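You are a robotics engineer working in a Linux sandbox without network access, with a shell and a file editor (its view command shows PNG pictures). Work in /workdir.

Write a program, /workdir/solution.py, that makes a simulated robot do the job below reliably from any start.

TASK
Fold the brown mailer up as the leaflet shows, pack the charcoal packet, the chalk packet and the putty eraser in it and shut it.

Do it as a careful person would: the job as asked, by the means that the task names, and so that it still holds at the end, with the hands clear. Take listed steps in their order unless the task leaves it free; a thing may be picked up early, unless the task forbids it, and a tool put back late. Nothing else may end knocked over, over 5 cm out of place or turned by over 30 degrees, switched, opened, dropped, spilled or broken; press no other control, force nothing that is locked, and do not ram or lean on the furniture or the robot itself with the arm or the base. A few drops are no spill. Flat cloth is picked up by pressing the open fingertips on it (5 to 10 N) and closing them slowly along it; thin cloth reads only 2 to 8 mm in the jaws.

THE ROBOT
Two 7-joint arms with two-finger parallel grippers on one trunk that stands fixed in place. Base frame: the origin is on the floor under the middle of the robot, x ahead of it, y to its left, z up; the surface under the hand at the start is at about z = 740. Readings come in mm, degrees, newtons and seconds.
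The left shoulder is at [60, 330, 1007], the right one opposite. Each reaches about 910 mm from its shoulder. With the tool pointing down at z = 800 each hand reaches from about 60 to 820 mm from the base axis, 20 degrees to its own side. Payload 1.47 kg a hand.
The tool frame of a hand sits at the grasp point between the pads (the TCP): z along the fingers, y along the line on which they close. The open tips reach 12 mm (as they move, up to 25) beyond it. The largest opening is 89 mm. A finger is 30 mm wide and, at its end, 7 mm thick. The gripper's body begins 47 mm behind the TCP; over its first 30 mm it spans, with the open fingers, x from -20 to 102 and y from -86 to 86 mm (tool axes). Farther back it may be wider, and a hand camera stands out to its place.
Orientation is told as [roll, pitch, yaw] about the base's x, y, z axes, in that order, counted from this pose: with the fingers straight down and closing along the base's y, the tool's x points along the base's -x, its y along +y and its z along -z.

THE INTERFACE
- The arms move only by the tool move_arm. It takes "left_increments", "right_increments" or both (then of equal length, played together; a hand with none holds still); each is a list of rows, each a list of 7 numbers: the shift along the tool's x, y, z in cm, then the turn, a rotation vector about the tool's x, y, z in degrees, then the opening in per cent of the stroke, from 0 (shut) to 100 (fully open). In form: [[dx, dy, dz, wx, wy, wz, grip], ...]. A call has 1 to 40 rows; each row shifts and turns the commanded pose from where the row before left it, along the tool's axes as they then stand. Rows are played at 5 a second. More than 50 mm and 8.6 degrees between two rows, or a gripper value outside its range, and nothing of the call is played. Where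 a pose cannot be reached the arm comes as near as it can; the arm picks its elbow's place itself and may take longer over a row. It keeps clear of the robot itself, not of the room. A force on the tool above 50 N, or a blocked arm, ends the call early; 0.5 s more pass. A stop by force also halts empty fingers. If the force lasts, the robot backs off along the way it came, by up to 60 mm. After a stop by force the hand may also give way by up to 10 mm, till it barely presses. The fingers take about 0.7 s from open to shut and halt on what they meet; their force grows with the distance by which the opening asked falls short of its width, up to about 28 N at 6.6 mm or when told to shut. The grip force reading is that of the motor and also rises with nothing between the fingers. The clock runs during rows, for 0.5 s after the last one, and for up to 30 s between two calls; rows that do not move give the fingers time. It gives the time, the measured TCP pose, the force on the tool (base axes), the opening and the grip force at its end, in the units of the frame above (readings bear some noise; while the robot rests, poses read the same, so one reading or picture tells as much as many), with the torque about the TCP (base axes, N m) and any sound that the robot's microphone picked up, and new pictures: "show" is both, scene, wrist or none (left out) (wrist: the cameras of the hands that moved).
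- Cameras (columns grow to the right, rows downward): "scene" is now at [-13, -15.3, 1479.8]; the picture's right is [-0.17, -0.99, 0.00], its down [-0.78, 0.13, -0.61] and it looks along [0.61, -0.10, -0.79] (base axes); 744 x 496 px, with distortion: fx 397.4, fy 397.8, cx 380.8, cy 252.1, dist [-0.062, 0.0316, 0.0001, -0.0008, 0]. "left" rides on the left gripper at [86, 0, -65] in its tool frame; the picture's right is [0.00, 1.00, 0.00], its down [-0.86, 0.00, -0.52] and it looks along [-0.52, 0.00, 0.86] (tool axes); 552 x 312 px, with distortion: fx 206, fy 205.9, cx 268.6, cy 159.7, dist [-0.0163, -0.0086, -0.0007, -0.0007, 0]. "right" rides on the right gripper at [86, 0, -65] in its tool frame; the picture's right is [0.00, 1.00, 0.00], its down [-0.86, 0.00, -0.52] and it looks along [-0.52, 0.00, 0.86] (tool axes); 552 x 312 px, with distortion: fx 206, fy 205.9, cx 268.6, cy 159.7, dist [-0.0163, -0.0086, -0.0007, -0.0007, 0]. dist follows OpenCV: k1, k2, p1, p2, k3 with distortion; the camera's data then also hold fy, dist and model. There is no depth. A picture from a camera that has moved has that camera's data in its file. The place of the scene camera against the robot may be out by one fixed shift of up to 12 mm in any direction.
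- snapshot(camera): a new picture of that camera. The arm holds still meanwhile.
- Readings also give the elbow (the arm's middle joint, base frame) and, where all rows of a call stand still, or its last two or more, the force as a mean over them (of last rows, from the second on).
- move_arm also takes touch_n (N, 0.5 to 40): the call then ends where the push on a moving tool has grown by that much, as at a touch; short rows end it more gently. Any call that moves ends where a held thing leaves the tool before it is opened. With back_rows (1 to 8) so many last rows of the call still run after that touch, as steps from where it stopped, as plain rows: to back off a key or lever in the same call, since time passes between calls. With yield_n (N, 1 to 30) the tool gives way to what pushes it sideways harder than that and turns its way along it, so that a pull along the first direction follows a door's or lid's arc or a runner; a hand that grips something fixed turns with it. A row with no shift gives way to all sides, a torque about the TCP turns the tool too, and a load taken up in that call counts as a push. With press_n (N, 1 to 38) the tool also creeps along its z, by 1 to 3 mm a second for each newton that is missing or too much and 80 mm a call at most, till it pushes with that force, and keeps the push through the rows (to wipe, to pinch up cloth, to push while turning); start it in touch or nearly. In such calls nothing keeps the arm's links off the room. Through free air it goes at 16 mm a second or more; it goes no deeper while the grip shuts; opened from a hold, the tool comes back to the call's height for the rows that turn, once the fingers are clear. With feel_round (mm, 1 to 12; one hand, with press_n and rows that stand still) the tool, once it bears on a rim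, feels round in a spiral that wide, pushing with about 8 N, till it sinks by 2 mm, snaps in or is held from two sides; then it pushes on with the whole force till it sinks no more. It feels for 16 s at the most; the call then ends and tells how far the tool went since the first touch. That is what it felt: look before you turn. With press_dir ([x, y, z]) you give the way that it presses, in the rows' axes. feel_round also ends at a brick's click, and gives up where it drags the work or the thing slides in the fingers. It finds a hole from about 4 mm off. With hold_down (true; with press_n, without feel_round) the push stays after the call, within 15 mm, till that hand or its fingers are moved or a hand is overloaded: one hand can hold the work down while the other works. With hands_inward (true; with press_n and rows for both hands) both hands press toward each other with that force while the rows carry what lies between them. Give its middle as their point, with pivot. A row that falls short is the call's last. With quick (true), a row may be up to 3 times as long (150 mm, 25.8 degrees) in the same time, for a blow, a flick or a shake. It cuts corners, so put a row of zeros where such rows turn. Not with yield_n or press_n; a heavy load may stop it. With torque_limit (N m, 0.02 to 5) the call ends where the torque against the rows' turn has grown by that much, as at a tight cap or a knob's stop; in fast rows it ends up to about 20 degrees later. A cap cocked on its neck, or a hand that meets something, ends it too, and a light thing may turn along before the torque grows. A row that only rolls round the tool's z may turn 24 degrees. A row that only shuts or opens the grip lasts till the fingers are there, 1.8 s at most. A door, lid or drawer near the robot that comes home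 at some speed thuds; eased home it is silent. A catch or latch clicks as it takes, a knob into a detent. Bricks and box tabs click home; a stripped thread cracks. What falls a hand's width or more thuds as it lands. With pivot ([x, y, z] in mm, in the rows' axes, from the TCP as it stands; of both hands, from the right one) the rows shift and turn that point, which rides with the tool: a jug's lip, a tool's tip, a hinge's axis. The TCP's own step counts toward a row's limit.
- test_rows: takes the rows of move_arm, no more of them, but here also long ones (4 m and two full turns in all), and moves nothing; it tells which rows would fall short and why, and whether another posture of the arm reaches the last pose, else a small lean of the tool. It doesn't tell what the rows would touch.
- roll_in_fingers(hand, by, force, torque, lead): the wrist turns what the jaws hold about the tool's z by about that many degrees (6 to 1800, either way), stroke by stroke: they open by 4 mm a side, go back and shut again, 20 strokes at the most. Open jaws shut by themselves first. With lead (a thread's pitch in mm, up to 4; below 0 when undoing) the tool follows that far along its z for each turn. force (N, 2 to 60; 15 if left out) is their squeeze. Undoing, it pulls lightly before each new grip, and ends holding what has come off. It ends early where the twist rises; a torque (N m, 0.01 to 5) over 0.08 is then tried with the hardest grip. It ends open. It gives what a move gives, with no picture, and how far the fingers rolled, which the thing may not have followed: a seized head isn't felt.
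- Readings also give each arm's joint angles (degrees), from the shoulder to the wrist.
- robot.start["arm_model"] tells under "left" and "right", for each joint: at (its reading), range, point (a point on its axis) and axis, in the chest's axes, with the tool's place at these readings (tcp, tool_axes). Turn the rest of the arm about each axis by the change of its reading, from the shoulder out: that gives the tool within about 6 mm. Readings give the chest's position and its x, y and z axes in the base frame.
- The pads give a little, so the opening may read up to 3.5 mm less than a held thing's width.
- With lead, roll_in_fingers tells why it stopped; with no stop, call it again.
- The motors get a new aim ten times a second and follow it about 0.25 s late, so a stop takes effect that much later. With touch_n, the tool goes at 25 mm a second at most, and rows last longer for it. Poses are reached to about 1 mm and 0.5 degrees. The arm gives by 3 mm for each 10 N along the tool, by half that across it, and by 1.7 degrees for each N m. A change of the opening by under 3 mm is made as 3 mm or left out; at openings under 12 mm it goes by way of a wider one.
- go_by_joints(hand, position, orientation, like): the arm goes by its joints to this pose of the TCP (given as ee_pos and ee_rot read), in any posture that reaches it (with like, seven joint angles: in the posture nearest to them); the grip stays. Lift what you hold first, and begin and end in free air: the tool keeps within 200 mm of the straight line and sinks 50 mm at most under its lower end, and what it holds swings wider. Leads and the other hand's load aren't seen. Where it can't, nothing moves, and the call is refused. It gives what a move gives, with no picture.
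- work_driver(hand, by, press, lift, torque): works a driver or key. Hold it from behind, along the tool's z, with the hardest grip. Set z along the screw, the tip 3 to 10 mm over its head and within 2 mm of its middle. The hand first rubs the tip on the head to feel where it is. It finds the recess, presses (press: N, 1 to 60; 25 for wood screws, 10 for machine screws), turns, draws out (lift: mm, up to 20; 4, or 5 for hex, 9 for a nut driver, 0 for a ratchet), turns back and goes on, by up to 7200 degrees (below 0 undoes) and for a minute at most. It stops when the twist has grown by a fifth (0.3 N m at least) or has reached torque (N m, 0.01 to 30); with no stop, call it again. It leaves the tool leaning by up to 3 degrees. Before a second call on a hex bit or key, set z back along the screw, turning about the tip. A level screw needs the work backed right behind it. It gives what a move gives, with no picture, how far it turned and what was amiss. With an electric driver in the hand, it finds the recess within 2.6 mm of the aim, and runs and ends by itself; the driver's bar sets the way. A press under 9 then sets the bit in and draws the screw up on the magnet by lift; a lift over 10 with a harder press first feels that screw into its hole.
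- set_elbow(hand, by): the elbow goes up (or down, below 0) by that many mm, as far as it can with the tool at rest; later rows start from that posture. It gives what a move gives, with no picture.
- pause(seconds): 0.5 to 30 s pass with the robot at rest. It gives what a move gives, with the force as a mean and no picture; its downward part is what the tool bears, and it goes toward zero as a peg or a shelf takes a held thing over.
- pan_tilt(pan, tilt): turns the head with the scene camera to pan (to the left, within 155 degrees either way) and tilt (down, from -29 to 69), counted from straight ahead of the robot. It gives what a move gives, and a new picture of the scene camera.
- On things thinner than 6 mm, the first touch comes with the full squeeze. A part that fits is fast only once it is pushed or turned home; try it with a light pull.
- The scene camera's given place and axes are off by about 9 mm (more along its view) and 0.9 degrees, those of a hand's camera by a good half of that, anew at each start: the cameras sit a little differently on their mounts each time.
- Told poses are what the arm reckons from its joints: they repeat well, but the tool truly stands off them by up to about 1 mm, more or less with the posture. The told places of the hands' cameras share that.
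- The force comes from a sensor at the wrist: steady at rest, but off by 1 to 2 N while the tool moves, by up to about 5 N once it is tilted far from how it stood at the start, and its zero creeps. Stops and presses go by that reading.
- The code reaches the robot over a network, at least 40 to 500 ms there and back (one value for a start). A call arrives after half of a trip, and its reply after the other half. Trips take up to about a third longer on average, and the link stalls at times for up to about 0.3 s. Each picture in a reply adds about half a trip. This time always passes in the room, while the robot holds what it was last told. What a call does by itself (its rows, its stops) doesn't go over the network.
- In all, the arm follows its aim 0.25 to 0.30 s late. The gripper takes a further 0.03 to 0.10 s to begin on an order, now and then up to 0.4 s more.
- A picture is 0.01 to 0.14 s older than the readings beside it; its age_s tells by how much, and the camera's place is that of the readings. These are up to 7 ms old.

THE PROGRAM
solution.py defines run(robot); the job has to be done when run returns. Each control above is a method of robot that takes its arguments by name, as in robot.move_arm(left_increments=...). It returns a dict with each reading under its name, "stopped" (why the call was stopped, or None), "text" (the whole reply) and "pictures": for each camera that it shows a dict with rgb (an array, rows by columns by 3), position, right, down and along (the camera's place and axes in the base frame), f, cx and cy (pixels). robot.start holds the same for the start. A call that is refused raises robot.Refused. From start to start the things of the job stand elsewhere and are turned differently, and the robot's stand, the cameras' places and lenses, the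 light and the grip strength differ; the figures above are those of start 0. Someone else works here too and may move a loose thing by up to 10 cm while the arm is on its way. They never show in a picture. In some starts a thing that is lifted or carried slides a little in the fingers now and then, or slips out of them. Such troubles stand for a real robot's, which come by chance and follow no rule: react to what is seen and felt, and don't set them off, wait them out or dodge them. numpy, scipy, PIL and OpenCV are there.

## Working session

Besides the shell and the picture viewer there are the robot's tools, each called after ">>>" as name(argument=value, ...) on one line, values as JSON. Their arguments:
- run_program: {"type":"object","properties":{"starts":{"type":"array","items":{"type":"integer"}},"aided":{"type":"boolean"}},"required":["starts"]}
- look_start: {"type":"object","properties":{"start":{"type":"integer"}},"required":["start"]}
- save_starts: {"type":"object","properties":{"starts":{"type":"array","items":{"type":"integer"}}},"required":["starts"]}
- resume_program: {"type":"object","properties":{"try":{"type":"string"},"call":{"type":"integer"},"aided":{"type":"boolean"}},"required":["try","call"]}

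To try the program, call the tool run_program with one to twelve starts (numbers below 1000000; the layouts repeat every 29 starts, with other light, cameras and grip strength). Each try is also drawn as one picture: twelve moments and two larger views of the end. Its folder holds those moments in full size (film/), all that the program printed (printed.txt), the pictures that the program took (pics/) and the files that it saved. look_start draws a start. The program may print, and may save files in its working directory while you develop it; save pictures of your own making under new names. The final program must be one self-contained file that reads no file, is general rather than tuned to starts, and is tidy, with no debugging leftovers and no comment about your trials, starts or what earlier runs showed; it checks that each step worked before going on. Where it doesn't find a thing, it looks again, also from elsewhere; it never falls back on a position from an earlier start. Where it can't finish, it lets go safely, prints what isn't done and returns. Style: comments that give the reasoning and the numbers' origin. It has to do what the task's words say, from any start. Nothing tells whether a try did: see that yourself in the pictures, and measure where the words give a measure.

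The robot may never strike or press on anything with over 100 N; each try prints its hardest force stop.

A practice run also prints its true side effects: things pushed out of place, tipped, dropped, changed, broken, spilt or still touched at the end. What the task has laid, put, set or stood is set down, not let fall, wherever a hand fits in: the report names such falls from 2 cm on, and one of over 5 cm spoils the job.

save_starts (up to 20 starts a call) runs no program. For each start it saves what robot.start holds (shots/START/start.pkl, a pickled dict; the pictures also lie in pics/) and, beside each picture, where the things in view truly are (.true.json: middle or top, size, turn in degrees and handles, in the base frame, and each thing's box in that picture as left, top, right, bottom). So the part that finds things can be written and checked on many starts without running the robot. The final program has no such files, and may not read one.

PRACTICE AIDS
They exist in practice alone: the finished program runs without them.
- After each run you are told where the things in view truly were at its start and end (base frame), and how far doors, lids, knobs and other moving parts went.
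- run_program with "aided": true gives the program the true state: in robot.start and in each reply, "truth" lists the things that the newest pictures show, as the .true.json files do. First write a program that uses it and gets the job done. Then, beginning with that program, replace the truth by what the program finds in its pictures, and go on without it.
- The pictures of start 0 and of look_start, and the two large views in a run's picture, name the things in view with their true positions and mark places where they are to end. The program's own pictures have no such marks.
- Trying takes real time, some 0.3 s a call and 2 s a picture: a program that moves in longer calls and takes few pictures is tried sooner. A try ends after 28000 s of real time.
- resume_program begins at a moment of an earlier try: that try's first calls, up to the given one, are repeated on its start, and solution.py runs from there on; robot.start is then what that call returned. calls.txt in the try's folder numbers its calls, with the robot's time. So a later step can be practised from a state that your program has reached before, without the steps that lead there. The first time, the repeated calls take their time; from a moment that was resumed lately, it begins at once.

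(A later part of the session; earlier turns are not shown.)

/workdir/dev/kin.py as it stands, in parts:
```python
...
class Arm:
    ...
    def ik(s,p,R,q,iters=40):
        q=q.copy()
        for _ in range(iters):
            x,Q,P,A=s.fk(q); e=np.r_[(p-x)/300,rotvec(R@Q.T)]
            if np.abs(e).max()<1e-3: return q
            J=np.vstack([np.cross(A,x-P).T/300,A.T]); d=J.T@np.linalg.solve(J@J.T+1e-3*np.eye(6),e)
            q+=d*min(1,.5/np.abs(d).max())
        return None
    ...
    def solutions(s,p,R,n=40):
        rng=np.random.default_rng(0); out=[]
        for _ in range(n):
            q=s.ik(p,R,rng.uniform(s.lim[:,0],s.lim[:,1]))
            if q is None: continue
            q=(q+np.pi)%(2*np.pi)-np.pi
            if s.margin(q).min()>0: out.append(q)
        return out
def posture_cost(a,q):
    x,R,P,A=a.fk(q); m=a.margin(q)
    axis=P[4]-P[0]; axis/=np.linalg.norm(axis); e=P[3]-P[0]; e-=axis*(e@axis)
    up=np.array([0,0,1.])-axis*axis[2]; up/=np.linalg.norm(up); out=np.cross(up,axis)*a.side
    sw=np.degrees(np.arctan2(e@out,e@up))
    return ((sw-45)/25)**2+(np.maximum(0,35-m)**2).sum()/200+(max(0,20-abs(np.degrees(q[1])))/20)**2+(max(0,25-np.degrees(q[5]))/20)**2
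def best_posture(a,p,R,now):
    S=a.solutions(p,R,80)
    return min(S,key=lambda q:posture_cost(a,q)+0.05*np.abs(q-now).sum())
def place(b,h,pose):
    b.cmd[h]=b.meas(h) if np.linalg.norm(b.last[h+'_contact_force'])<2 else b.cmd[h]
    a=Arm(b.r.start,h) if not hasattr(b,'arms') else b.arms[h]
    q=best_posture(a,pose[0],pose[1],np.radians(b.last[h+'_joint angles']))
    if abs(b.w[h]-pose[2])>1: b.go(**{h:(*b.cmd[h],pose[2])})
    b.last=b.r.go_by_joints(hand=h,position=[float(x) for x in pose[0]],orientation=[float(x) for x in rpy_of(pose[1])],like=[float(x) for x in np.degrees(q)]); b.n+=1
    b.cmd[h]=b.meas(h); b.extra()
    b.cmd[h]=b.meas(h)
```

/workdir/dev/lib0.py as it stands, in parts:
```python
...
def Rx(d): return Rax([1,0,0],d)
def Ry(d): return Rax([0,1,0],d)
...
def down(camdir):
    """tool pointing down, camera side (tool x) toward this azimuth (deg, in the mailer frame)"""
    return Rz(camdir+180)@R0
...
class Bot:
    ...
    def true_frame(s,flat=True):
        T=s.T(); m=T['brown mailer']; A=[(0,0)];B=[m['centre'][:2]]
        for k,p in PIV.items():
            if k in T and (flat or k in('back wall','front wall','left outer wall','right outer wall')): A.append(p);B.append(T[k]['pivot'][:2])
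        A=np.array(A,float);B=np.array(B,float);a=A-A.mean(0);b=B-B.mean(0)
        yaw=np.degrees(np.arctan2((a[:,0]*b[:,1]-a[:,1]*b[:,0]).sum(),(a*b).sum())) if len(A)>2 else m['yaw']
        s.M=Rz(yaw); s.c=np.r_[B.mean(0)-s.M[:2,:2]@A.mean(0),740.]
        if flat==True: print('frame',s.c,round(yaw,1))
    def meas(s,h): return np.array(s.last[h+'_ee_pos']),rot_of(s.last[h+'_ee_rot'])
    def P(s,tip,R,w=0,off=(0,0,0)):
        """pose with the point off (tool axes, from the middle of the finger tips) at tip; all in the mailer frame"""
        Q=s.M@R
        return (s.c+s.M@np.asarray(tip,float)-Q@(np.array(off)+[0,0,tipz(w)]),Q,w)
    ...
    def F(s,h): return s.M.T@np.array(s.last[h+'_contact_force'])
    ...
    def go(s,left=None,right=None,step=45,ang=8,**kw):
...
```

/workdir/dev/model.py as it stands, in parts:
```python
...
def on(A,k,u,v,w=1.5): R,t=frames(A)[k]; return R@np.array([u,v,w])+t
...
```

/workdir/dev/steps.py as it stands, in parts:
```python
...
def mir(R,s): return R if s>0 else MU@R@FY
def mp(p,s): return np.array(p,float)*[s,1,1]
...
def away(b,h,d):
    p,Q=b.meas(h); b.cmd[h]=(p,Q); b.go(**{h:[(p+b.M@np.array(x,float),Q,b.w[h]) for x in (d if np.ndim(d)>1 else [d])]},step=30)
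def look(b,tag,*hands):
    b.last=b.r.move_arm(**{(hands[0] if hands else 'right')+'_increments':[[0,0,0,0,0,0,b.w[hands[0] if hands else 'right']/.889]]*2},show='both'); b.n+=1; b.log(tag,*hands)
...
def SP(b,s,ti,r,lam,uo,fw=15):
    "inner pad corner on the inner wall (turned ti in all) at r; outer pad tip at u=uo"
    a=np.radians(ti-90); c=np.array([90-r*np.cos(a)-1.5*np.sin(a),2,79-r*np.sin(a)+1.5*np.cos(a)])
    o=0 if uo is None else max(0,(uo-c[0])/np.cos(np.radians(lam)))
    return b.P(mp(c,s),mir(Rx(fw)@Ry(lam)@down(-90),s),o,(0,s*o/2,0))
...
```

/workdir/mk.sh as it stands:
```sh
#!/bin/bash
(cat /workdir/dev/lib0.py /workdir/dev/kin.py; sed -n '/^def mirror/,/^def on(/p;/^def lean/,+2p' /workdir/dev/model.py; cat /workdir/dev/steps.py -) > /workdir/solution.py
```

>>> resume_program(try="runs/036_start27", call=105, aided=true)

```text
start 27: the program ran to its end; ended at 344 s after 21 calls; force stops 0; side effects: mailer left front ear is still touched; mailer left back ear is still touched; mailer right inner is still touched; picture: runs/049_start27/film.png
truly, at the start (base frame, mm): brown mailer middle [489.0, 147.0, 741.0], turned -90.0 degrees; charcoal packet middle [591.0, -275.0, 757.0], turned -101.0 degrees; brown mailer inside top [493.0, 147.0, 743.0], turned -90.0 degrees; chalk packet middle [507.0, -254.0, 757.0], turned -104.0 degrees; putty eraser middle [428.0, -234.0, 757.0], turned -107.0 degrees; brown mailer back wall middle [577.0, 147.0, 741.0], turned to -0.0 degrees (shut 90.0, open 0.0); brown mailer left back ear middle [575.0, 260.0, 741.0], turned to 0.0 degrees (shut 90.0, open 0.0); brown mailer left outer wall middle [489.0, 277.0, 741.0], turned to -0.0 degrees (shut 90.0, open 0.0); brown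 mailer lid middle [663.0, 147.0, 741.0], turned to -0.0 degrees (shut 90.0, open 0.0); brown mailer left lid wing middle [662.0, 256.0, 741.0], turned to 0.0 degrees (shut 90.0, open 0.0); brown mailer left wall top middle [489.0, 317.0, 741.0], turned to 0.0 degrees (shut 90.0, open 0.0); brown mailer front wall middle [401.0, 147.0, 741.0], turned to -0.0 degrees (shut 90.0, open 0.0); brown mailer right back ear middle [575.0, 35.0, 741.0], turned to 0.0 degrees (shut 90.0, open 0.0); brown mailer left front ear middle [402.0, 260.0, 741.0], turned to -0.0 degrees (shut 90.0, open 0.0); brown mailer right outer wall middle [488.0, 17.0, 741.0], turned to -0.0 degrees (shut 90.0, open 0.0); brown mailer left inner wall middle [489.0, 356.0, 741.0], turned to 0.0 degrees (shut 90.0, open 0.0)
truly, at the end (base frame, mm): brown mailer middle [471.0, 147.0, 742.0], turned -87.0 degrees; brown mailer inside top [475.0, 147.0, 743.0], turned -87.0 degrees; chalk packet middle [507.0, -254.0, 757.0], turned -104.0 degrees; putty eraser middle [428.0, -234.0, 757.0], turned -107.0 degrees; brown mailer right inner wall middle [475.0, 62.0, 856.0], turned to 4.4 degrees (shut 90.0, open 0.0); brown mailer left front ear middle [439.0, 236.0, 776.0], turned to 90.3 degrees (shut 90.0, open 0.0); brown mailer left back ear middle [498.0, 238.0, 778.0], turned to 90.3 degrees (shut 90.0, open 0.0); brown mailer right wall top middle [475.0, 55.0, 818.0], turned to 5.7 degrees (shut 90.0, open 0.0); brown mailer left outer wall middle [465.0, 277.0, 742.0], turned to 0.6 degrees (shut 90.0, open 0.0); brown mailer right lid wing middle [534.0, 41.0, 863.0], turned to 0.1 degrees (shut 90.0, open 0.0); brown mailer right outer wall middle [475.0, 54.0, 778.0], turned to 90.3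 degrees (shut 90.0, open 0.0); brown mailer left wall top middle [463.0, 317.0, 742.0], turned to 0.3 degrees (shut 90.0, open 0.0); brown mailer front wall middle [420.0, 145.0, 778.0], turned to 91.1 degrees (shut 90.0, open 0.0); brown mailer back wall middle [525.0, 150.0, 778.0], turned to 86.4 degrees (shut 90.0, open 0.0); brown mailer left lid wing middle [524.0, 259.0, 863.0], turned to 0.1 degrees (shut 90.0, open 0.0); brown mailer left inner wall middle [461.0, 356.0, 743.0], turned to 0.3 degrees (shut 90.0, open 0.0)
truly, parts that move: brown mailer back wall turns from 90 (shut) to 0 (open) degrees: -0 at the start, -0 to 86.4 on the way, 86.4 at the end; brown mailer left back ear turns from 90 (shut) to 0 (open) degrees: 0 at the start, 0 to 90.9 on the way, 90.3 at the end; brown mailer left outer wall turns from 90 (shut) to 0 (open) degrees: -0 at the start, -0 to 0.6 on the way, 0.6 at the end; brown mailer lid turns from 90 (shut) to 0 (open) degrees: -0 at the start, -0 to 0.7 on the way, 0.6 at the end; brown mailer left lid wing turns from 90 (shut) to 0 (open) degrees: 0 at the start, 0 to 0.1 on the way, 0.1 at the end; brown mailer left wall top turns from 90 (shut) to 0 (open) degrees: 0 at the start, 0 to 0.3 on the way, 0.3 at the end; brown mailer front wall turns from 90 (shut) to 0 (open) degrees: -0 at the start, -0 to 91.1 on the way, 91.1 at the end; brown mailer right back ear turns from 90 (shut) to 0 (open) degrees: 0 at the start, 0 to 89.1 on the way, 89.1 at the end
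[1] start r:[455.6 -30.5 890.6] F[0.  0.2 0. ] l:[470.4 237.  755.2] F[0.6 1.  8.6] B=80 F=84 LO=1 Lid=1 LBe=90 LFe=90 RFe=84 [472. 148. 741.]
[4] up l:[-90.    1.5  81.6] F[-0.1 -0.1 -0.4] B=80 F=84 LO=1 LBe=90 LFe=90 [-0.4 -1.6 68. ]
[7] down l:[-89.1   2.   11.3] F[-1.9 -2.5 13.5] r:[226.    1.6  44.1] F[ 1.2 -0.5 -0.1] B=84 F=89 LO=1 RO=18 Lid=1 LBe=91 LFe=91 RT=8.3 RI=7.5 [ 0.7 -0.7  2. ]
[9] 40 r:[192.5   1.1  88.9] F[ 0.7 -0.1 -0.4] B=85 F=90 LO=1 RO=39 LBe=91 LFe=91 RT=8.9 RI=8.2 [ 0.7 -0.7  2. ]
[11] 60 r:[155.8   1.4 114.8] F[ 0.8 -0.3 -0.1] B=85 F=90 LO=1 RO=60 LBe=90 LFe=91 RT=7.9 RI=7.2 [ 0.7 -0.7  2. ]
   > right hand out of reach, approached as far as the arm can: row 4 (row 4: joint 1, 7 at its end (1 is at the shoulder); short by 4.0 mm and 1.0 degrees)
[13] 80 r:[125.6   0.1 112. ] F[ 1.  -0.2  0.6] B=85 F=90 LO=1 RO=75 LBe=90 LFe=90 RFe=88 RT=6.6 RI=6.0 [ 0.7 -0.7  1. ]
   > right hand out of reach, approached as far as the arm can: row 1 (row 1: joint 1, 7 at its end (1 is at the shoulder); short by 8.0 mm and 2.0 degrees)
[15] 90 r:[125.5   0.1 112. ] F[ 0.8 -0.1  0.5] B=86 F=90 LO=1 RO=75 LBe=90 LFe=90 RFe=88 RT=6.6 RI=6.0 [ 0.7 -0.7  2. ]
   > right hand out of reach, approached as far as the arm can: row 6 (row 6: joint 1, 7 at its end (1 is at the shoulder); short by 6.0 mm and 1.0 degrees)
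[17] t20 r:[108.6  -0.6 106.6] F[ 0.8 -0.5  0.4] F=90 LO=1 RO=83 LBe=90 RBe=88 LFe=90 RFe=89 RT=5.5 RI=4.9 [ 0.7 -0.7  2. ]
   > right hand out of reach, approached as far as the arm can: row 4 (row 4: joint 1, 7 at its end (1 is at the shoulder); short by 6.0 mm and 1.0 degrees)
[19] t35 r:[100.6  -0.5 103.4] F[ 0.9 -0.5  0.4] B=86 F=91 LO=1 RO=88 LBe=90 LFe=90 RFe=89 RT=5.1 RI=4.5 [ 0.7 -0.7  2. ]
   > right hand out of reach, approached as far as the arm can: row 3 (row 3: joint 1, 7 at its end (1 is at the shoulder); short by 6.0 mm and 1.0 degrees)
[21] t50 r:[95.5 -0.9 99.9] F[ 1.3 -0.4  0.5] B=86 F=91 LO=1 RO=90 LBe=90 LFe=90 RT=5.7 RI=4.4 [ 0.7 -0.7  2. ]
```

```bash
cd /workdir && python3 - <<'E'
s=open('dev/kin.py').read()
s=s.replace('''def best_posture(a,p,R,now):
    S=a.solutions(p,R,80)
    return min(S,key=lambda q:posture_cost(a,q)+0.05*np.abs(q-now).sum())
def place(b,h,pose):''','''def path_cost(a,q,path):
    c=[posture_cost(a,q)]
    for x in path:
        q=a.ik(x[0],x[1],q)
        if q is None: return 1e3
        c.append(posture_cost(a,q))
    return max(c)
def best_posture(a,p,R,now,path=()):
    S=a.solutions(p,R,80)
    q=min(S,key=lambda q:path_cost(a,q,path)+0.05*np.abs(q-now).sum())
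    if path: print('posture',np.degrees(q),round(path_cost(a,q,path),1))
    return q
def place(b,h,pose,path=()):''').replace("np.radians(b.last[h+'_joint angles']))","np.radians(b.last[h+'_joint angles']),path)")
open('dev/kin.py','w').write(s)
E
python3 -c "
import pickle;m=pickle.load(open('shots/27/start.pkl','rb'))['arm_model'];print(m['right']['range'],m['left']['range'])"
./mk.sh <<'E'
def run(robot):
    b=Bot(robot); b.w=dict(left=0,right=0); look(b,'start','right','left'); b.true_frame(False)
    s=1; h='right'; P=lambda t,a:b.P(mp(t,s),mir(Rx(15)@Ry(a)@down(-90),s),0,(0,s*6,0))
    place(b,h,P([280,0,100],45),[P([222,0,48],45),P([150,0,110],35),P([90,0,100],20),P([50,0,90],30),P([87,0,15],0)])
    p,Q=b.meas('left'); p0=p-[0,0,4]
    b.go(left=(p+[0,0,70],Q,0),right=P([275,0,48],45),step=10)
    b.go(right=P([222,0,48],45),step=15)
    b.go(left=(p0,Q,0),step=8); look(b,'down','left','right')
    pt=lambda o,t,i,r:on(dict(RO=o,RT=t,RI=i),'RI',173+r,0,0)
    b.go(right=[P(pt(o,5,5,np.interp(o,[20,60,90],[55,50,25])),np.interp(o,[30,60,90],[45,35,20])) for o in (40,60,80,90)],step=10); look(b,f'90',h)
    for t in (20,35,50):
        b.go(right=P(pt(90,t,10,25),30),step=4); look(b,f't{t}',h)
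E
```

```text
[[-175.0, 175.0], [-116.0, 118.0], [-175.0, 175.0], [-3.0, 181.0], [-175.0, 175.0], [-95.0, 178.0], [-175.0, 175.0]] [[-175.0, 175.0], [-116.0, 118.0], [-175.0, 175.0], [-3.0, 181.0], [-175.0, 175.0], [-95.0, 178.0], [-175.0, 175.0]]
```

>>> resume_program(try="runs/036_start27", call=105, aided=true)

```text
start 27: the program ran to its end; ended at 341 s after 14 calls; force stops 0; side effects: mailer left front ear is still touched; mailer left back ear is still touched; mailer right inner is still touched; picture: runs/050_start27/film.png
truly, at the start (base frame, mm): brown mailer middle [489.0, 147.0, 741.0], turned -90.0 degrees; charcoal packet middle [591.0, -275.0, 757.0], turned -101.0 degrees; brown mailer inside top [493.0, 147.0, 743.0], turned -90.0 degrees; chalk packet middle [507.0, -254.0, 757.0], turned -104.0 degrees; putty eraser middle [428.0, -234.0, 757.0], turned -107.0 degrees; brown mailer back wall middle [577.0, 147.0, 741.0], turned to -0.0 degrees (shut 90.0, open 0.0); brown mailer left back ear middle [575.0, 260.0, 741.0], turned to 0.0 degrees (shut 90.0, open 0.0); brown mailer left outer wall middle [489.0, 277.0, 741.0], turned to -0.0 degrees (shut 90.0, open 0.0); brown mailer lid middle [663.0, 147.0, 741.0], turned to -0.0 degrees (shut 90.0, open 0.0); brown mailer left lid wing middle [662.0, 256.0, 741.0], turned to 0.0 degrees (shut 90.0, open 0.0); brown mailer left wall top middle [489.0, 317.0, 741.0], turned to 0.0 degrees (shut 90.0, open 0.0); brown mailer front wall middle [401.0, 147.0, 741.0], turned to -0.0 degrees (shut 90.0, open 0.0); brown mailer right back ear middle [575.0, 35.0, 741.0], turned to 0.0 degrees (shut 90.0, open 0.0); brown mailer left front ear middle [402.0,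 260.0, 741.0], turned to -0.0 degrees (shut 90.0, open 0.0); brown mailer right outer wall middle [488.0, 17.0, 741.0], turned to -0.0 degrees (shut 90.0, open 0.0); brown mailer left inner wall middle [489.0, 356.0, 741.0], turned to 0.0 degrees (shut 90.0, open 0.0)
truly, at the end (base frame, mm): brown mailer middle [470.0, 147.0, 741.0], turned -87.0 degrees; charcoal packet middle [591.0, -275.0, 757.0], turned -101.0 degrees; brown mailer inside top [474.0, 147.0, 743.0], turned -87.0 degrees; chalk packet middle [507.0, -254.0, 757.0], turned -104.0 degrees; putty eraser middle [428.0, -234.0, 757.0], turned -107.0 degrees; brown mailer left front ear middle [438.0, 236.0, 776.0], turned to 90.3 degrees (shut 90.0, open 0.0); brown mailer left back ear middle [497.0, 238.0, 778.0], turned to 90.3 degrees (shut 90.0, open 0.0); brown mailer right inner wall middle [472.0, 92.0, 833.0], turned to 10.5 degrees (shut 90.0, open 0.0); brown mailer right wall top middle [474.0, 57.0, 817.0], turned to 54.6 degrees (shut 90.0, open 0.0); brown mailer left outer wall middle [464.0, 277.0, 742.0], turned to 0.6 degrees (shut 90.0, open 0.0); brown mailer right lid wing middle [533.0, 41.0, 863.0], turned to 0.1 degrees (shut 90.0, open 0.0); brown mailer right outer wall middle [474.0, 54.0, 778.0], turned to 90.4 degrees (shut 90.0, open 0.0); brown mailer right front ear middle [446.0, 56.0, 776.0], turned to 90.0 degrees (shut 90.0, open 0.0); brown mailer left wall top middle [462.0, 317.0, 742.0], turned to 0.3 degrees (shut 90.0, open 0.0); brown mailer front wall middle [419.0, 145.0, 778.0], turned to 91.2 degrees (shut 90.0, open 0.0); brown mailer lid middle [528.0, 150.0, 864.0], turned to 0.6 degrees (shut 90.0, open 0.0)
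truly, parts that move: brown mailer back wall turns from 90 (shut) to 0 (open) degrees: -0 at the start, -0 to 86.3 on the way, 86.3 at the end; brown mailer left back ear turns from 90 (shut) to 0 (open) degrees: 0 at the start, 0 to 90.5 on the way, 90.3 at the end; brown mailer left outer wall turns from 90 (shut) to 0 (open) degrees: -0 at the start, -0 to 0.6 on the way, 0.6 at the end; brown mailer lid turns from 90 (shut) to 0 (open) degrees: -0 at the start, -0 to 0.7 on the way, 0.6 at the end; brown mailer left lid wing turns from 90 (shut) to 0 (open) degrees: 0 at the start, 0 to 0.1 on the way, 0.1 at the end; brown mailer left wall top turns from 90 (shut) to 0 (open) degrees: 0 at the start, 0 to 0.3 on the way, 0.3 at the end; brown mailer front wall turns from 90 (shut) to 0 (open) degrees: -0 at the start, -0 to 91.2 on the way, 91.2 at the end; brown mailer right back ear turns from 90 (shut) to 0 (open) degrees: 0 at the start, 0 to 90 on the way, 90 at the end
[1] start r:[455.6 -30.5 890.6] F[0.  0.2 0. ] l:[470.4 237.  755.2] F[0.6 1.  8.6] B=80 F=84 LO=1 Lid=1 LBe=90 LFe=90 RFe=84 [472. 148. 741.]
posture [ -80.4   73.5   80.9  141.6  -57.5   29.4 -149.8] 1.6
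[6] down l:[-88.6   1.3  10.5] F[-1.6 -2.1 11.8] r:[226.3   1.7  43.6] F[ 1.  -0.4 -0.3] B=85 F=90 LO=1 RO=18 Lid=1 LBe=90 LFe=90 RT=8.2 RI=7.5 [ 0.6 -1.7  2. ]
[8] 90 r:[ 95.    1.6 104.5] F[ 1.1 -0.2  0.9] B=86 F=90 LO=1 RO=90 LBe=90 LFe=90 RFe=90 RT=8.0 RI=6.7 [ 0.6 -1.7  1. ]
[10] t20 r:[ 85.3   2.  100.4] F[ 3.2 -0.9  1.6] B=86 F=91 LO=1 RO=90 LBe=90 LFe=90 RFe=90 RT=19.5 RI=11.5 [ 0.6 -1.7  2. ]
[12] t35 r:[78.6  1.9 95.8] F[ 3.1 -0.8  1.8] B=86 F=91 LO=1 RO=90 LBe=90 LFe=90 RFe=90 RT=36.3 RI=11.5 [ 0.6 -1.7  2. ]
[14] t50 r:[73.   2.  90.6] F[ 3.6 -0.9  2.6] F=91 LO=1 RO=90 Lid=1 LBe=90 LFe=90 RFe=90 RT=54.5 RI=10.6 [ 0.6 -1.7  1. ]
```

```bash
cd /workdir
./mk.sh <<'E'
def run(robot):
    b=Bot(robot); b.w=dict(left=0,right=0); look(b,'start','right','left'); b.true_frame(False)
    s=1; h='right'; P=lambda *x:SP(b,s,*x)
    p,Q=b.meas('left'); b.go(left=(p+[0,0,2],Q,0),step=8); look(b,'up','left')
    b.go(right=[P(70,40,30,None)],step=8); look(b,'70',h)
    b.go(right=[P(70,44,30,108)],step=3); look(b,'open',h)
    for x in ((95,42,25,101),(115,42,18,97),(135,46,10,96),(150,50,3,96),(160,54,0,96),(168,57,0,95),(174,58,0,95),(180,58,0,95),(184,58,0,92)):
        b.go(right=[P(*x)],step=3); look(b,f'{x[0]} w={b.last[h+"_grip_width"]}',h)
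        if abs(b.F(h)[2])>25: raise RuntimeError
E
```

```text
(no output)
```

>>> resume_program(try="runs/050_start27", call=119, aided=true)

```text
start 27: the program crashed; ended at 370 s after 21 calls; force stops 0; side effects: mailer left front ear is still touched; mailer left back ear is still touched; mailer right inner is still touched; picture: runs/051_start27/film.png
truly, at the start (base frame, mm): brown mailer middle [489.0, 147.0, 741.0], turned -90.0 degrees; charcoal packet middle [591.0, -275.0, 757.0], turned -101.0 degrees; brown mailer inside top [493.0, 147.0, 743.0], turned -90.0 degrees; chalk packet middle [507.0, -254.0, 757.0], turned -104.0 degrees; putty eraser middle [428.0, -234.0, 757.0], turned -107.0 degrees; brown mailer back wall middle [577.0, 147.0, 741.0], turned to -0.0 degrees (shut 90.0, open 0.0); brown mailer left back ear middle [575.0, 260.0, 741.0], turned to 0.0 degrees (shut 90.0, open 0.0); brown mailer left outer wall middle [489.0, 277.0, 741.0], turned to -0.0 degrees (shut 90.0, open 0.0); brown mailer lid middle [663.0, 147.0, 741.0], turned to -0.0 degrees (shut 90.0, open 0.0); brown mailer left lid wing middle [662.0, 256.0, 741.0], turned to 0.0 degrees (shut 90.0, open 0.0); brown mailer left wall top middle [489.0, 317.0, 741.0], turned to 0.0 degrees (shut 90.0, open 0.0); brown mailer front wall middle [401.0, 147.0, 741.0], turned to -0.0 degrees (shut 90.0, open 0.0); brown mailer right back ear middle [575.0, 35.0, 741.0], turned to 0.0 degrees (shut 90.0, open 0.0); brown mailer left front ear middle [402.0, 260.0, 741.0], turned to -0.0 degrees (shut 90.0, open 0.0); brown mailer right outer wall middle [488.0, 17.0, 741.0], turned to -0.0 degrees (shut 90.0, open 0.0); brown mailer left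 inner wall middle [489.0, 356.0, 741.0], turned to 0.0 degrees (shut 90.0, open 0.0)
truly, at the end (base frame, mm): brown mailer middle [468.0, 146.0, 742.0], turned -88.0 degrees; charcoal packet middle [591.0, -275.0, 757.0], turned -101.0 degrees; brown mailer inside top [472.0, 146.0, 743.0], turned -88.0 degrees; chalk packet middle [507.0, -254.0, 757.0], turned -104.0 degrees; putty eraser middle [428.0, -234.0, 757.0], turned -107.0 degrees; brown mailer left front ear middle [437.0, 235.0, 776.0], turned to 89.4 degrees (shut 90.0, open 0.0); brown mailer right inner wall middle [472.0, 43.0, 810.0], turned to 14.0 degrees (shut 90.0, open 0.0); brown mailer left back ear middle [495.0, 237.0, 778.0], turned to 89.2 degrees (shut 90.0, open 0.0); brown mailer right front ear middle [444.0, 54.0, 776.0], turned to 87.2 degrees (shut 90.0, open 0.0); brown mailer left outer wall middle [463.0, 276.0, 742.0], turned to 0.4 degrees (shut 90.0, open 0.0); brown mailer right outer wall middle [473.0, 28.0, 768.0], turned to 47.0 degrees (shut 90.0, open 0.0); brown mailer right wall top middle [474.0, 6.0, 797.0], turned to 100.6 degrees (shut 90.0, open 0.0); brown mailer left wall top middle [461.0, 316.0, 742.0], turned to 0.3 degrees (shut 90.0, open 0.0); brown mailer right lid wing middle [529.0, 39.0, 863.0], turned to 0.1 degrees (shut 90.0, open 0.0); brown mailer front wall middle [418.0, 144.0, 778.0], turned to 91.5 degrees (shut 90.0, open 0.0); brown mailer back wall middle [521.0, 148.0, 778.0], turned to 87.2 degrees (shut 90.0, open 0.0)
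truly, parts that move: brown mailer back wall turns from 90 (shut) to 0 (open) degrees: -0 at the start, -0 to 87.2 on the way, 87.2 at the end; brown mailer left back ear turns from 90 (shut) to 0 (open) degrees: 0 at the start, 0 to 90.6 on the way, 89.2 at the end; brown mailer left outer wall turns from 90 (shut) to 0 (open) degrees: -0 at the start, -0 to 0.6 on the way, 0.4 at the end; brown mailer lid turns from 90 (shut) to 0 (open) degrees: -0 at the start, -0 to 0.7 on the way, 0.6 at the end; brown mailer left lid wing turns from 90 (shut) to 0 (open) degrees: 0 at the start, 0 to 0.1 on the way, 0.1 at the end; brown mailer left wall top turns from 90 (shut) to 0 (open) degrees: 0 at the start, 0 to 0.3 on the way, 0.3 at the end; brown mailer front wall turns from 90 (shut) to 0 (open) degrees: -0 at the start, -0 to 91.5 on the way, 91.5 at the end; brown mailer right back ear turns from 90 (shut) to 0 (open) degrees: 0 at the start, 0 to 90.1 on the way, 83.8 at the end
[1] start r:[477.2  74.8 830.2] F[-0.7 -3.4  2.5] l:[469.  236.6 749.4] F[0.1 0.  6.2] F=91 LO=1 RO=90 LBe=90 RBe=90 LFe=90 RFe=90 RT=55.0 RI=10.2 [470. 147. 741.]
[3] up l:[-90.3   1.5   9.3] F[-1.9  0.7 -0.3] F=91 LO=1 RO=90 Lid=1 LBe=90 LFe=90 RFe=90 RT=55.6 RI=8.7 [-1.  -0.8  2. ]
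[5] 70 r:[51.9  2.3 94.1] F[ 0.8 -0.4  1.7] F=91 LO=0 RO=90 Lid=1 LBe=90 LFe=90 RFe=90 RT=62.9 RI=9.3 [ 0.  -0.9  2. ]
[7] open r:[77.6  5.9 80.3] F[ 0.4 -0.   2.9] B=87 F=91 LO=0 RO=55 LBe=90 LFe=90 RFe=88 RT=100.5 RI=9.4 [0.1 0.1 2. ]
[9] 95 w=61.6 r:[72.9  5.  68.2] F[0.1 0.8 5.7] B=87 F=91 LO=0 RO=60 LBe=90 LFe=90 RFe=88 RT=99.9 RI=8.4 [ 0.  -0.9  2. ]
[11] 115 w=51.5 r:[71.   4.1 61.4] F[-1.5  0.7  8.1] F=91 RO=56 LBe=90 RBe=85 LFe=90 RFe=88 RT=99.6 RI=10.3 [ 0.  -0.9  2. ]
[13] 135 w=44.9 r:[70.8  3.5 51.8] F[-3.   1.1 10.3] F=91 RO=54 LBe=90 RBe=84 LFe=90 RFe=88 RT=98.2 RI=13.0 [ 0.  -0.9  2. ]
[15] 150 w=40.0 r:[73.5  3.2 44.1] F[-4.6  2.9 10.3] B=87 F=91 RO=51 LBe=89 LFe=89 RFe=87 RT=99.4 RI=12.9 [ 1.  -0.9  2. ]
OFF right 12.3 1.1
[17] 160 w=36.8 r:[76.4  2.5 40. ] F[-1.8  0.6 16.9] B=87 F=91 RO=48 LBe=89 LFe=90 RFe=87 RT=102.1 RI=11.7 [ 1.  -1.9  2. ]
OFF right 17.9 1.1
[19] 168 w=36.8 r:[76.6  2.5 39.8] F[-2.6 -0.6 24.3] B=87 F=91 RO=48 LBe=89 LFe=89 RFe=87 RT=100.6 RI=13.7 [ 1.  -1.9  2. ]
OFF right 21.0 1.2
[21] 174 w=36.8 r:[77.4  2.3 40. ] F[-4.2 -0.2 27. ] B=87 F=92 RO=47 LBe=89 LFe=89 RFe=87 RT=100.6 RI=14.0 [ 1.  -1.9  2. ]
Traceback (most recent call last):
  File "solution.py", line 292, in run
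    if abs(b.F(h)[2])>25: raise RuntimeError
                          ^^^^^^^^^^^^^^^^^^
RuntimeError
```

```bash
cd /workdir && cat >> dev/steps.py <<'E'
def TP(b,s,ti,r,lam,uo,fw=15):
    "as SP, for the top crease folded first"
    t=min(ti-10,90); c=on(dict(RO=90,RT=t,RI=ti-t),'RI',173+r,2,0)
    o=0 if uo is None else max(0,(uo-c[0])/np.cos(np.radians(lam)))
    return b.P(mp(c,s),mir(Rx(fw)@Ry(lam)@down(-90),s),o,(0,s*o/2,0))
E
./mk.sh <<'E'
def run(robot):
    b=Bot(robot); b.w=dict(left=0,right=0); look(b,'start','right','left'); b.true_frame(False)
    s=1; h='right'; P=lambda *x:TP(b,s,*x)
    p,Q=b.meas('left'); b.go(left=(p+[0,0,2],Q,0),step=8); look(b,'up','left')
    b.go(right=[P(62,25,42,None)],step=8); look(b,'62',h)
    b.go(right=[P(62,25,42,100)],step=3); look(b,'open',h)
    for x in ((80,28,38,97),(100,33,28,96),(120,40,18,96),(135,46,10,96),(150,50,3,96),(160,54,0,96),(168,57,0,95),(174,58,0,95),(180,58,0,95),(184,58,0,92)):
        b.go(right=[P(*x)],step=3); look(b,f'{x[0]} w={b.last[h+"_grip_width"]}',h)
        if abs(b.F(h)[2])>25: break
E
```

```text
(no output)
```

>>> resume_program(try="runs/050_start27", call=119, aided=true)

```text
start 27: the program ran to its end; ended at 370 s after 19 calls; force stops 0; side effects: mailer left front ear is still touched; mailer left back ear is still touched; mailer right inner is still touched; picture: runs/052_start27/film.png
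truly, at the start (base frame, mm): brown mailer middle [489.0, 147.0, 741.0], turned -90.0 degrees; charcoal packet middle [591.0, -275.0, 757.0], turned -101.0 degrees; brown mailer inside top [493.0, 147.0, 743.0], turned -90.0 degrees; chalk packet middle [507.0, -254.0, 757.0], turned -104.0 degrees; putty eraser middle [428.0, -234.0, 757.0], turned -107.0 degrees; brown mailer back wall middle [577.0, 147.0, 741.0], turned to -0.0 degrees (shut 90.0, open 0.0); brown mailer left back ear middle [575.0, 260.0, 741.0], turned to 0.0 degrees (shut 90.0, open 0.0); brown mailer left outer wall middle [489.0, 277.0, 741.0], turned to -0.0 degrees (shut 90.0, open 0.0); brown mailer lid middle [663.0, 147.0, 741.0], turned to -0.0 degrees (shut 90.0, open 0.0); brown mailer left lid wing middle [662.0, 256.0, 741.0], turned to 0.0 degrees (shut 90.0, open 0.0); brown mailer left wall top middle [489.0, 317.0, 741.0], turned to 0.0 degrees (shut 90.0, open 0.0); brown mailer front wall middle [401.0, 147.0, 741.0], turned to -0.0 degrees (shut 90.0, open 0.0); brown mailer right back ear middle [575.0, 35.0, 741.0], turned to 0.0 degrees (shut 90.0, open 0.0); brown mailer left front ear middle [402.0, 260.0, 741.0], turned to -0.0 degrees (shut 90.0, open 0.0); brown mailer right outer wall middle [488.0, 17.0, 741.0], turned to -0.0 degrees (shut 90.0, open 0.0); brown mailer left inner wall middle [489.0, 356.0, 741.0], turned to 0.0 degrees (shut 90.0, open 0.0)
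truly, at the end (base frame, mm): brown mailer middle [465.0, 136.0, 742.0], turned -88.0 degrees; charcoal packet middle [591.0, -275.0, 757.0], turned -101.0 degrees; brown mailer inside top [469.0, 136.0, 743.0], turned -88.0 degrees; chalk packet middle [507.0, -254.0, 757.0], turned -104.0 degrees; putty eraser middle [428.0, -234.0, 757.0], turned -107.0 degrees; brown mailer right inner wall middle [468.0, 66.0, 805.0], turned to 111.9 degrees (shut 90.0, open 0.0); brown mailer left front ear middle [434.0, 226.0, 776.0], turned to 87.6 degrees (shut 90.0, open 0.0); brown mailer left back ear middle [493.0, 228.0, 778.0], turned to 87.7 degrees (shut 90.0, open 0.0); brown mailer right wall top middle [469.0, 34.0, 817.0], turned to 12.4 degrees (shut 90.0, open 0.0); brown mailer left outer wall middle [460.0, 266.0, 742.0], turned to 0.4 degrees (shut 90.0, open 0.0); brown mailer right outer wall middle [469.0, 38.0, 778.0], turned to 82.7 degrees (shut 90.0, open 0.0); brown mailer right front ear middle [441.0, 45.0, 776.0], turned to 89.0 degrees (shut 90.0, open 0.0); brown mailer back wall middle [519.0, 138.0, 778.0], turned to 86.6 degrees (shut 90.0, open 0.0); brown mailer front wall middle [415.0, 134.0, 778.0], turned to 91.1 degrees (shut 90.0, open 0.0); brown mailer left wall top middle [459.0, 306.0, 743.0], turned to 0.3 degrees (shut 90.0, open 0.0); brown mailer right lid wing middle [528.0, 29.0, 863.0], turned to 0.1 degrees (shut 90.0, open 0.0)
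truly, parts that move: brown mailer back wall turns from 90 (shut) to 0 (open) degrees: -0 at the start, -0 to 86.6 on the way, 86.6 at the end; brown mailer left back ear turns from 90 (shut) to 0 (open) degrees: 0 at the start, 0 to 90.7 on the way, 87.7 at the end; brown mailer left outer wall turns from 90 (shut) to 0 (open) degrees: -0 at the start, -0 to 0.6 on the way, 0.4 at the end; brown mailer lid turns from 90 (shut) to 0 (open) degrees: -0 at the start, -0 to 0.6 on the way, 0.6 at the end; brown mailer left lid wing turns from 90 (shut) to 0 (open) degrees: 0 at the start, 0 to 0 on the way, 0 at the end; brown mailer left wall top turns from 90 (shut) to 0 (open) degrees: 0 at the start, 0 to 0.3 on the way, 0.3 at the end; brown mailer front wall turns from 90 (shut) to 0 (open) degrees: -0 at the start, -0 to 91.3 on the way, 91.1 at the end; brown mailer right back ear turns from 90 (shut) to 0 (open) degrees: 0 at the start, 0 to 90 on the way, 90 at the end
[1] start r:[477.2  74.8 830.2] F[-0.5 -3.4  2.6] l:[469.  236.6 749.4] F[-0.7  0.8  7.6] F=91 LO=1 RO=90 Lid=1 LBe=90 LFe=90 RFe=90 RT=55.0 RI=10.2 [470. 147. 741.]
[3] up l:[-90.1   1.7   9.3] F[-1.8  0.8 -0.2] F=91 LO=1 RO=90 Lid=1 LBe=90 LFe=90 RFe=90 RT=55.5 RI=8.8 [-1.  -0.8  2. ]
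[5] 62 r:[65.   1.7 91.9] F[ 1.3 -0.5  2.2] F=91 LO=0 RO=90 Lid=1 LBe=90 LFe=91 RFe=90 RT=61.1 RI=8.1 [-1.  -1.8  2. ]
[7] open r:[81.8  6.  78.3] F[ 1.2 -0.9  3.9] B=87 F=91 LO=0 RO=68 LBe=90 LFe=90 RFe=88 RT=97.1 RI=6.4 [0.1 0.1 2. ]
[9] 80 w=47.1 r:[77.6  7.3 70.7] F[1.2 0.7 4.9] B=87 F=91 LO=0 RO=72 LBe=90 LFe=90 RFe=88 RT=98.1 RI=4.4 [ 0.  -0.9  2. ]
[11] 100 w=51.5 r:[72.4  6.9 68.3] F[ 3.5 -0.6 14.9] F=91 LO=0 RO=73 LBe=90 RBe=89 LFe=90 RFe=90 RT=80.9 RI=27.8 [-1.  -0.8  1. ]
OFF right 14.2 1.6
[13] 120 w=52.9 r:[67.4  6.7 62.4] F[-2.2  2.  19. ] B=87 F=91 LO=0 RO=77 LBe=90 LFe=90 RFe=90 RT=39.4 RI=78.8 [-1.  -0.8  1. ]
   resume 3 stopped in row 3 (right hand): the held thing left the tool;
OFF right 18.2 1.6
[16] 135 w=52.4 r:[63.8  5.5 54.6] F[-11.8   3.4  22.1] B=87 F=91 RO=80 LBe=89 LFe=89 RFe=89 RT=20.9 RI=100.2 [ 4.9 -3.1  2. ]
   resume 3 stopped in row 3 (right hand): the held thing left the tool;
OFF right 20.7 1.4
[19] 150 w=49.7 r:[64.7  4.4 48. ] F[-14.3   3.7  27.8] B=87 F=91 RO=83 LBe=88 LFe=88 RFe=89 RT=12.4 RI=111.7 [10.9 -4.3  2. ]
```

```bash
cd /workdir && ./mk.sh <<'E'
def run(robot):
    b=Bot(robot); b.w=dict(left=0,right=0); look(b,'start','right','left'); b.true_frame(False)
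    s=1; h='right'; P=lambda *x:TP(b,s,*x)
    p,Q=b.meas('left'); b.go(left=(p+[0,0,2],Q,0),step=8); look(b,'up','left')
    b.go(right=[P(6,25,45,None)],step=8); look(b,'6',h)
    b.go(right=[P(6,25,45,126)],step=3); look(b,'open',h)
    for x in ((30,25,45,113),(50,25,45,103),(65,26,42,97),(80,28,38,96),(100,33,28,96),(120,40,18,96),(135,46,10,96),(150,50,3,96),(160,54,0,96),(168,57,0,95),(174,58,0,95),(180,58,0,95),(184,58,0,92)):
        b.go(right=[P(*x)],step=3); look(b,f'{x[0]} w={b.last[h+"_grip_width"]}',h)
        if abs(b.F(h)[2])>18: break
E
```

```text
(no output)
```

>>> resume_program(try="runs/050_start27", call=113, aided=true)

```text
start 27: the program ran to its end; ended at 380 s after 33 calls; force stops 0; side effects: mailer left front ear is still touched; mailer left back ear is still touched; mailer right side is still touched; mailer right inner is still touched; picture: runs/053_start27/film.png
truly, at the start (base frame, mm): brown mailer middle [489.0, 147.0, 741.0], turned -90.0 degrees; charcoal packet middle [591.0, -275.0, 757.0], turned -101.0 degrees; brown mailer inside top [493.0, 147.0, 743.0], turned -90.0 degrees; chalk packet middle [507.0, -254.0, 757.0], turned -104.0 degrees; putty eraser middle [428.0, -234.0, 757.0], turned -107.0 degrees; brown mailer back wall middle [577.0, 147.0, 741.0], turned to -0.0 degrees (shut 90.0, open 0.0); brown mailer left back ear middle [575.0, 260.0, 741.0], turned to 0.0 degrees (shut 90.0, open 0.0); brown mailer left outer wall middle [489.0, 277.0, 741.0], turned to -0.0 degrees (shut 90.0, open 0.0); brown mailer lid middle [663.0, 147.0, 741.0], turned to -0.0 degrees (shut 90.0, open 0.0); brown mailer left lid wing middle [662.0, 256.0, 741.0], turned to 0.0 degrees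 (shut 90.0, open 0.0); brown mailer left wall top middle [489.0, 317.0, 741.0], turned to 0.0 degrees (shut 90.0, open 0.0); brown mailer front wall middle [401.0, 147.0, 741.0], turned to -0.0 degrees (shut 90.0, open 0.0); brown mailer right back ear middle [575.0, 35.0, 741.0], turned to 0.0 degrees (shut 90.0, open 0.0); brown mailer left front ear middle [402.0, 260.0, 741.0], turned to -0.0 degrees (shut 90.0, open 0.0); brown mailer right outer wall middle [488.0, 17.0, 741.0], turned to -0.0 degrees (shut 90.0, open 0.0); brown mailer left inner wall middle [489.0, 356.0, 741.0], turned to 0.0 degrees (shut 90.0, open 0.0)
truly, at the end (base frame, mm): brown mailer middle [470.0, 148.0, 741.0], turned -87.0 degrees; charcoal packet middle [591.0, -275.0, 757.0], turned -101.0 degrees; brown mailer inside top [474.0, 148.0, 743.0], turned -87.0 degrees; chalk packet middle [507.0, -254.0, 757.0], turned -104.0 degrees; putty eraser middle [428.0, -234.0, 757.0], turned -107.0 degrees; brown mailer right inner wall middle [474.0, 61.0, 781.0], turned to 107.9 degrees (shut 90.0, open 0.0); brown mailer right outer wall middle [475.0, 55.0, 778.0], turned to 90.0 degrees (shut 90.0, open 0.0); brown mailer left front ear middle [437.0, 236.0, 776.0], turned to 90.2 degrees (shut 90.0, open 0.0); brown mailer right front ear middle [446.0, 56.0, 776.0], turned to 89.5 degrees (shut 90.0, open 0.0); brown mailer right wall top middle [474.0, 58.0, 816.0], turned to 72.2 degrees (shut 90.0, open 0.0); brown mailer left back ear middle [496.0, 239.0, 778.0], turned to 90.2 degrees (shut 90.0, open 0.0); brown mailer left outer wall middle [463.0, 278.0, 742.0], turned to 0.5 degrees (shut 90.0, open 0.0); brown mailer left wall top middle [461.0, 317.0, 742.0], turned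 to 0.3 degrees (shut 90.0, open 0.0); brown mailer right lid wing middle [533.0, 42.0, 863.0], turned to 0.1 degrees (shut 90.0, open 0.0); brown mailer front wall middle [419.0, 145.0, 778.0], turned to 91.0 degrees (shut 90.0, open 0.0); brown mailer back wall middle [523.0, 151.0, 778.0], turned to 86.6 degrees (shut 90.0, open 0.0)
truly, parts that move: brown mailer back wall turns from 90 (shut) to 0 (open) degrees: -0 at the start, -0 to 86.6 on the way, 86.6 at the end; brown mailer left back ear turns from 90 (shut) to 0 (open) degrees: 0 at the start, 0 to 90.8 on the way, 90.2 at the end; brown mailer left outer wall turns from 90 (shut) to 0 (open) degrees: -0 at the start, -0 to 0.6 on the way, 0.5 at the end; brown mailer lid turns from 90 (shut) to 0 (open) degrees: -0 at the start, -0 to 0.7 on the way, 0.6 at the end; brown mailer left lid wing turns from 90 (shut) to 0 (open) degrees: 0 at the start, 0 to 0.1 on the way, 0.1 at the end; brown mailer left wall top turns from 90 (shut) to 0 (open) degrees: 0 at the start, 0 to 0.3 on the way, 0.3 at the end; brown mailer front wall turns from 90 (shut) to 0 (open) degrees: -0 at the start, -0 to 91 on the way, 91 at the end; brown mailer right back ear turns from 90 (shut) to 0 (open) degrees: 0 at the start, 0 to 90 on the way, 90 at the end
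[1] start r:[478.   52.8 844.4] F[-0.2 -1.1  0.8] l:[468.9 236.  750.1] F[-0.8  0.3  8.7] F=90 LO=1 RO=90 LBe=90 RBe=90 LFe=90 RFe=90 RT=8.0 RI=6.7 [470. 147. 741.]
[3] up l:[-90.5   2.4   9.8] F[-0.   1.2  3. ] B=86 F=91 LO=1 RO=90 LBe=90 LFe=90 RFe=90 RT=7.3 RI=6.4 [-0.4 -0.3  2. ]
[5] 6 r:[ 92.7   2.5 106.4] F[ 1.  -0.5 -0.1] B=86 F=91 LO=1 RO=90 LBe=90 LFe=90 RT=4.1 RI=3.5 [-1.4 -1.3  2. ]
[7] open r:[109.    6.5  89.7] F[ 1.1 -0.4  0.2] B=86 F=91 LO=1 RO=90 LBe=90 LFe=90 RT=5.1 RI=4.3 [-1.4 -1.3  2. ]
[9] 30 w=47.6 r:[96.5  6.3 87.1] F[ 2.8 -0.7  1.5] B=86 F=91 LO=1 RO=90 LBe=90 LFe=90 RT=18.4 RI=11.8 [-1.4 -1.3  2. ]
[11] 50 w=47.6 r:[87.3  6.1 81.1] F[ 2.7 -0.5  1.9] B=86 F=91 LO=1 RO=90 LBe=91 LFe=91 RT=39.0 RI=11.8 [-1.4 -1.3  2. ]
[13] 65 w=44.9 r:[81.3  5.7 76.8] F[ 2.6 -0.4  2. ] B=86 F=91 LO=1 RO=90 LBe=91 LFe=91 RT=55.8 RI=11.0 [-1.4 -1.3  2. ]
[15] 80 w=44.9 r:[77.8  5.5 69.1] F[ 1.4 -0.1  1.9] B=86 F=91 LO=1 RO=90 LBe=91 LFe=91 RFe=90 RT=75.5 RI=9.4 [-1.4 -1.3  2. ]
[17] 100 w=48.1 r:[75.3  4.9 59.5] F[0.2 0.3 1.9] B=86 F=91 LO=0 RO=90 LBe=90 LFe=90 RFe=90 RT=95.0 RI=8.4 [-1.4 -1.3  1. ]
[19] 120 w=48.1 r:[73.8  3.8 48.9] F[-0.4  1.   2.4] B=86 F=91 LO=0 RO=90 LBe=90 LFe=90 RFe=90 RT=98.6 RI=22.9 [-1.4 -1.3  1. ]
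[21] 135 w=45.3 r:[74.8  2.7 39.3] F[-0.8 -0.5  1.6] B=86 F=91 LO=0 RO=90 LBe=90 LFe=90 RFe=90 RT=98.5 RI=36.5 [-0.4 -1.3  2. ]
[23] 150 w=35.6 r:[78.3  2.2 30.5] F[-1.  -0.4  1.2] B=86 F=91 LO=0 RO=90 LBe=90 LFe=90 RFe=90 RT=98.3 RI=52.3 [-0.4 -1.3  2. ]
[25] 160 w=29.2 r:[81.4  1.8 23.5] F[-0.9 -0.4  1.2] B=86 F=91 LO=0 RO=90 LBe=90 LFe=90 RFe=90 RT=98.2 RI=62.0 [-0.4 -1.3  2. ]
[27] 168 w=26.0 r:[82.1  1.8 22.9] F[-0.5 -1.8  8.9] B=86 F=91 LO=0 RO=89 LBe=90 LFe=90 RFe=89 RT=96.5 RI=66.4 [-0.4 -1.3  1. ]
[29] 174 w=22.8 r:[84.   2.  23.3] F[-0.6 -1.9 11. ] B=86 F=91 LO=0 RO=89 LBe=90 LFe=90 RFe=89 RT=86.5 RI=80.1 [-0.4 -1.3  1. ]
[31] 180 w=18.4 r:[86.5  2.  23.3] F[-1.1 -2.3 13.1] B=87 F=91 LO=0 RO=89 LBe=90 LFe=90 RFe=89 RT=76.3 RI=95.1 [-0.4 -1.3  1. ]
[33] 184 w=9.2 r:[89.3  2.5 22.6] F[ 3.5 -4.4 15.1] B=87 F=91 LO=0 RO=90 LBe=90 LFe=90 RFe=90 RT=72.2 RI=108.0 [-1.4 -0.3  1. ]
```

```bash
cd /workdir
./mk.sh <<'E'
def run(robot):
    b=Bot(robot); b.w=dict(left=0,right=0); look(b,'start','right','left'); b.true_frame(False)
    h='right'; R=Rx(15)@down(-90); P=lambda w,o,uo=94.7:b.P([uo-max(o,9.2)/2,2,w],R,o)
    L=lambda:look(b,f'{b.last["right_grip_width"]} {b.last["right_grip_force"]}',h)
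    for o in (9.5,12.5,16,20,30):
        b.go(right=P(23,o),step=2); L()
    for o in (14,10.5,0):
        b.go(right=P(23,o),step=2); L()
    b.go(right=P(23,40,105),step=2); L()
E
```

```text
(no output)
```

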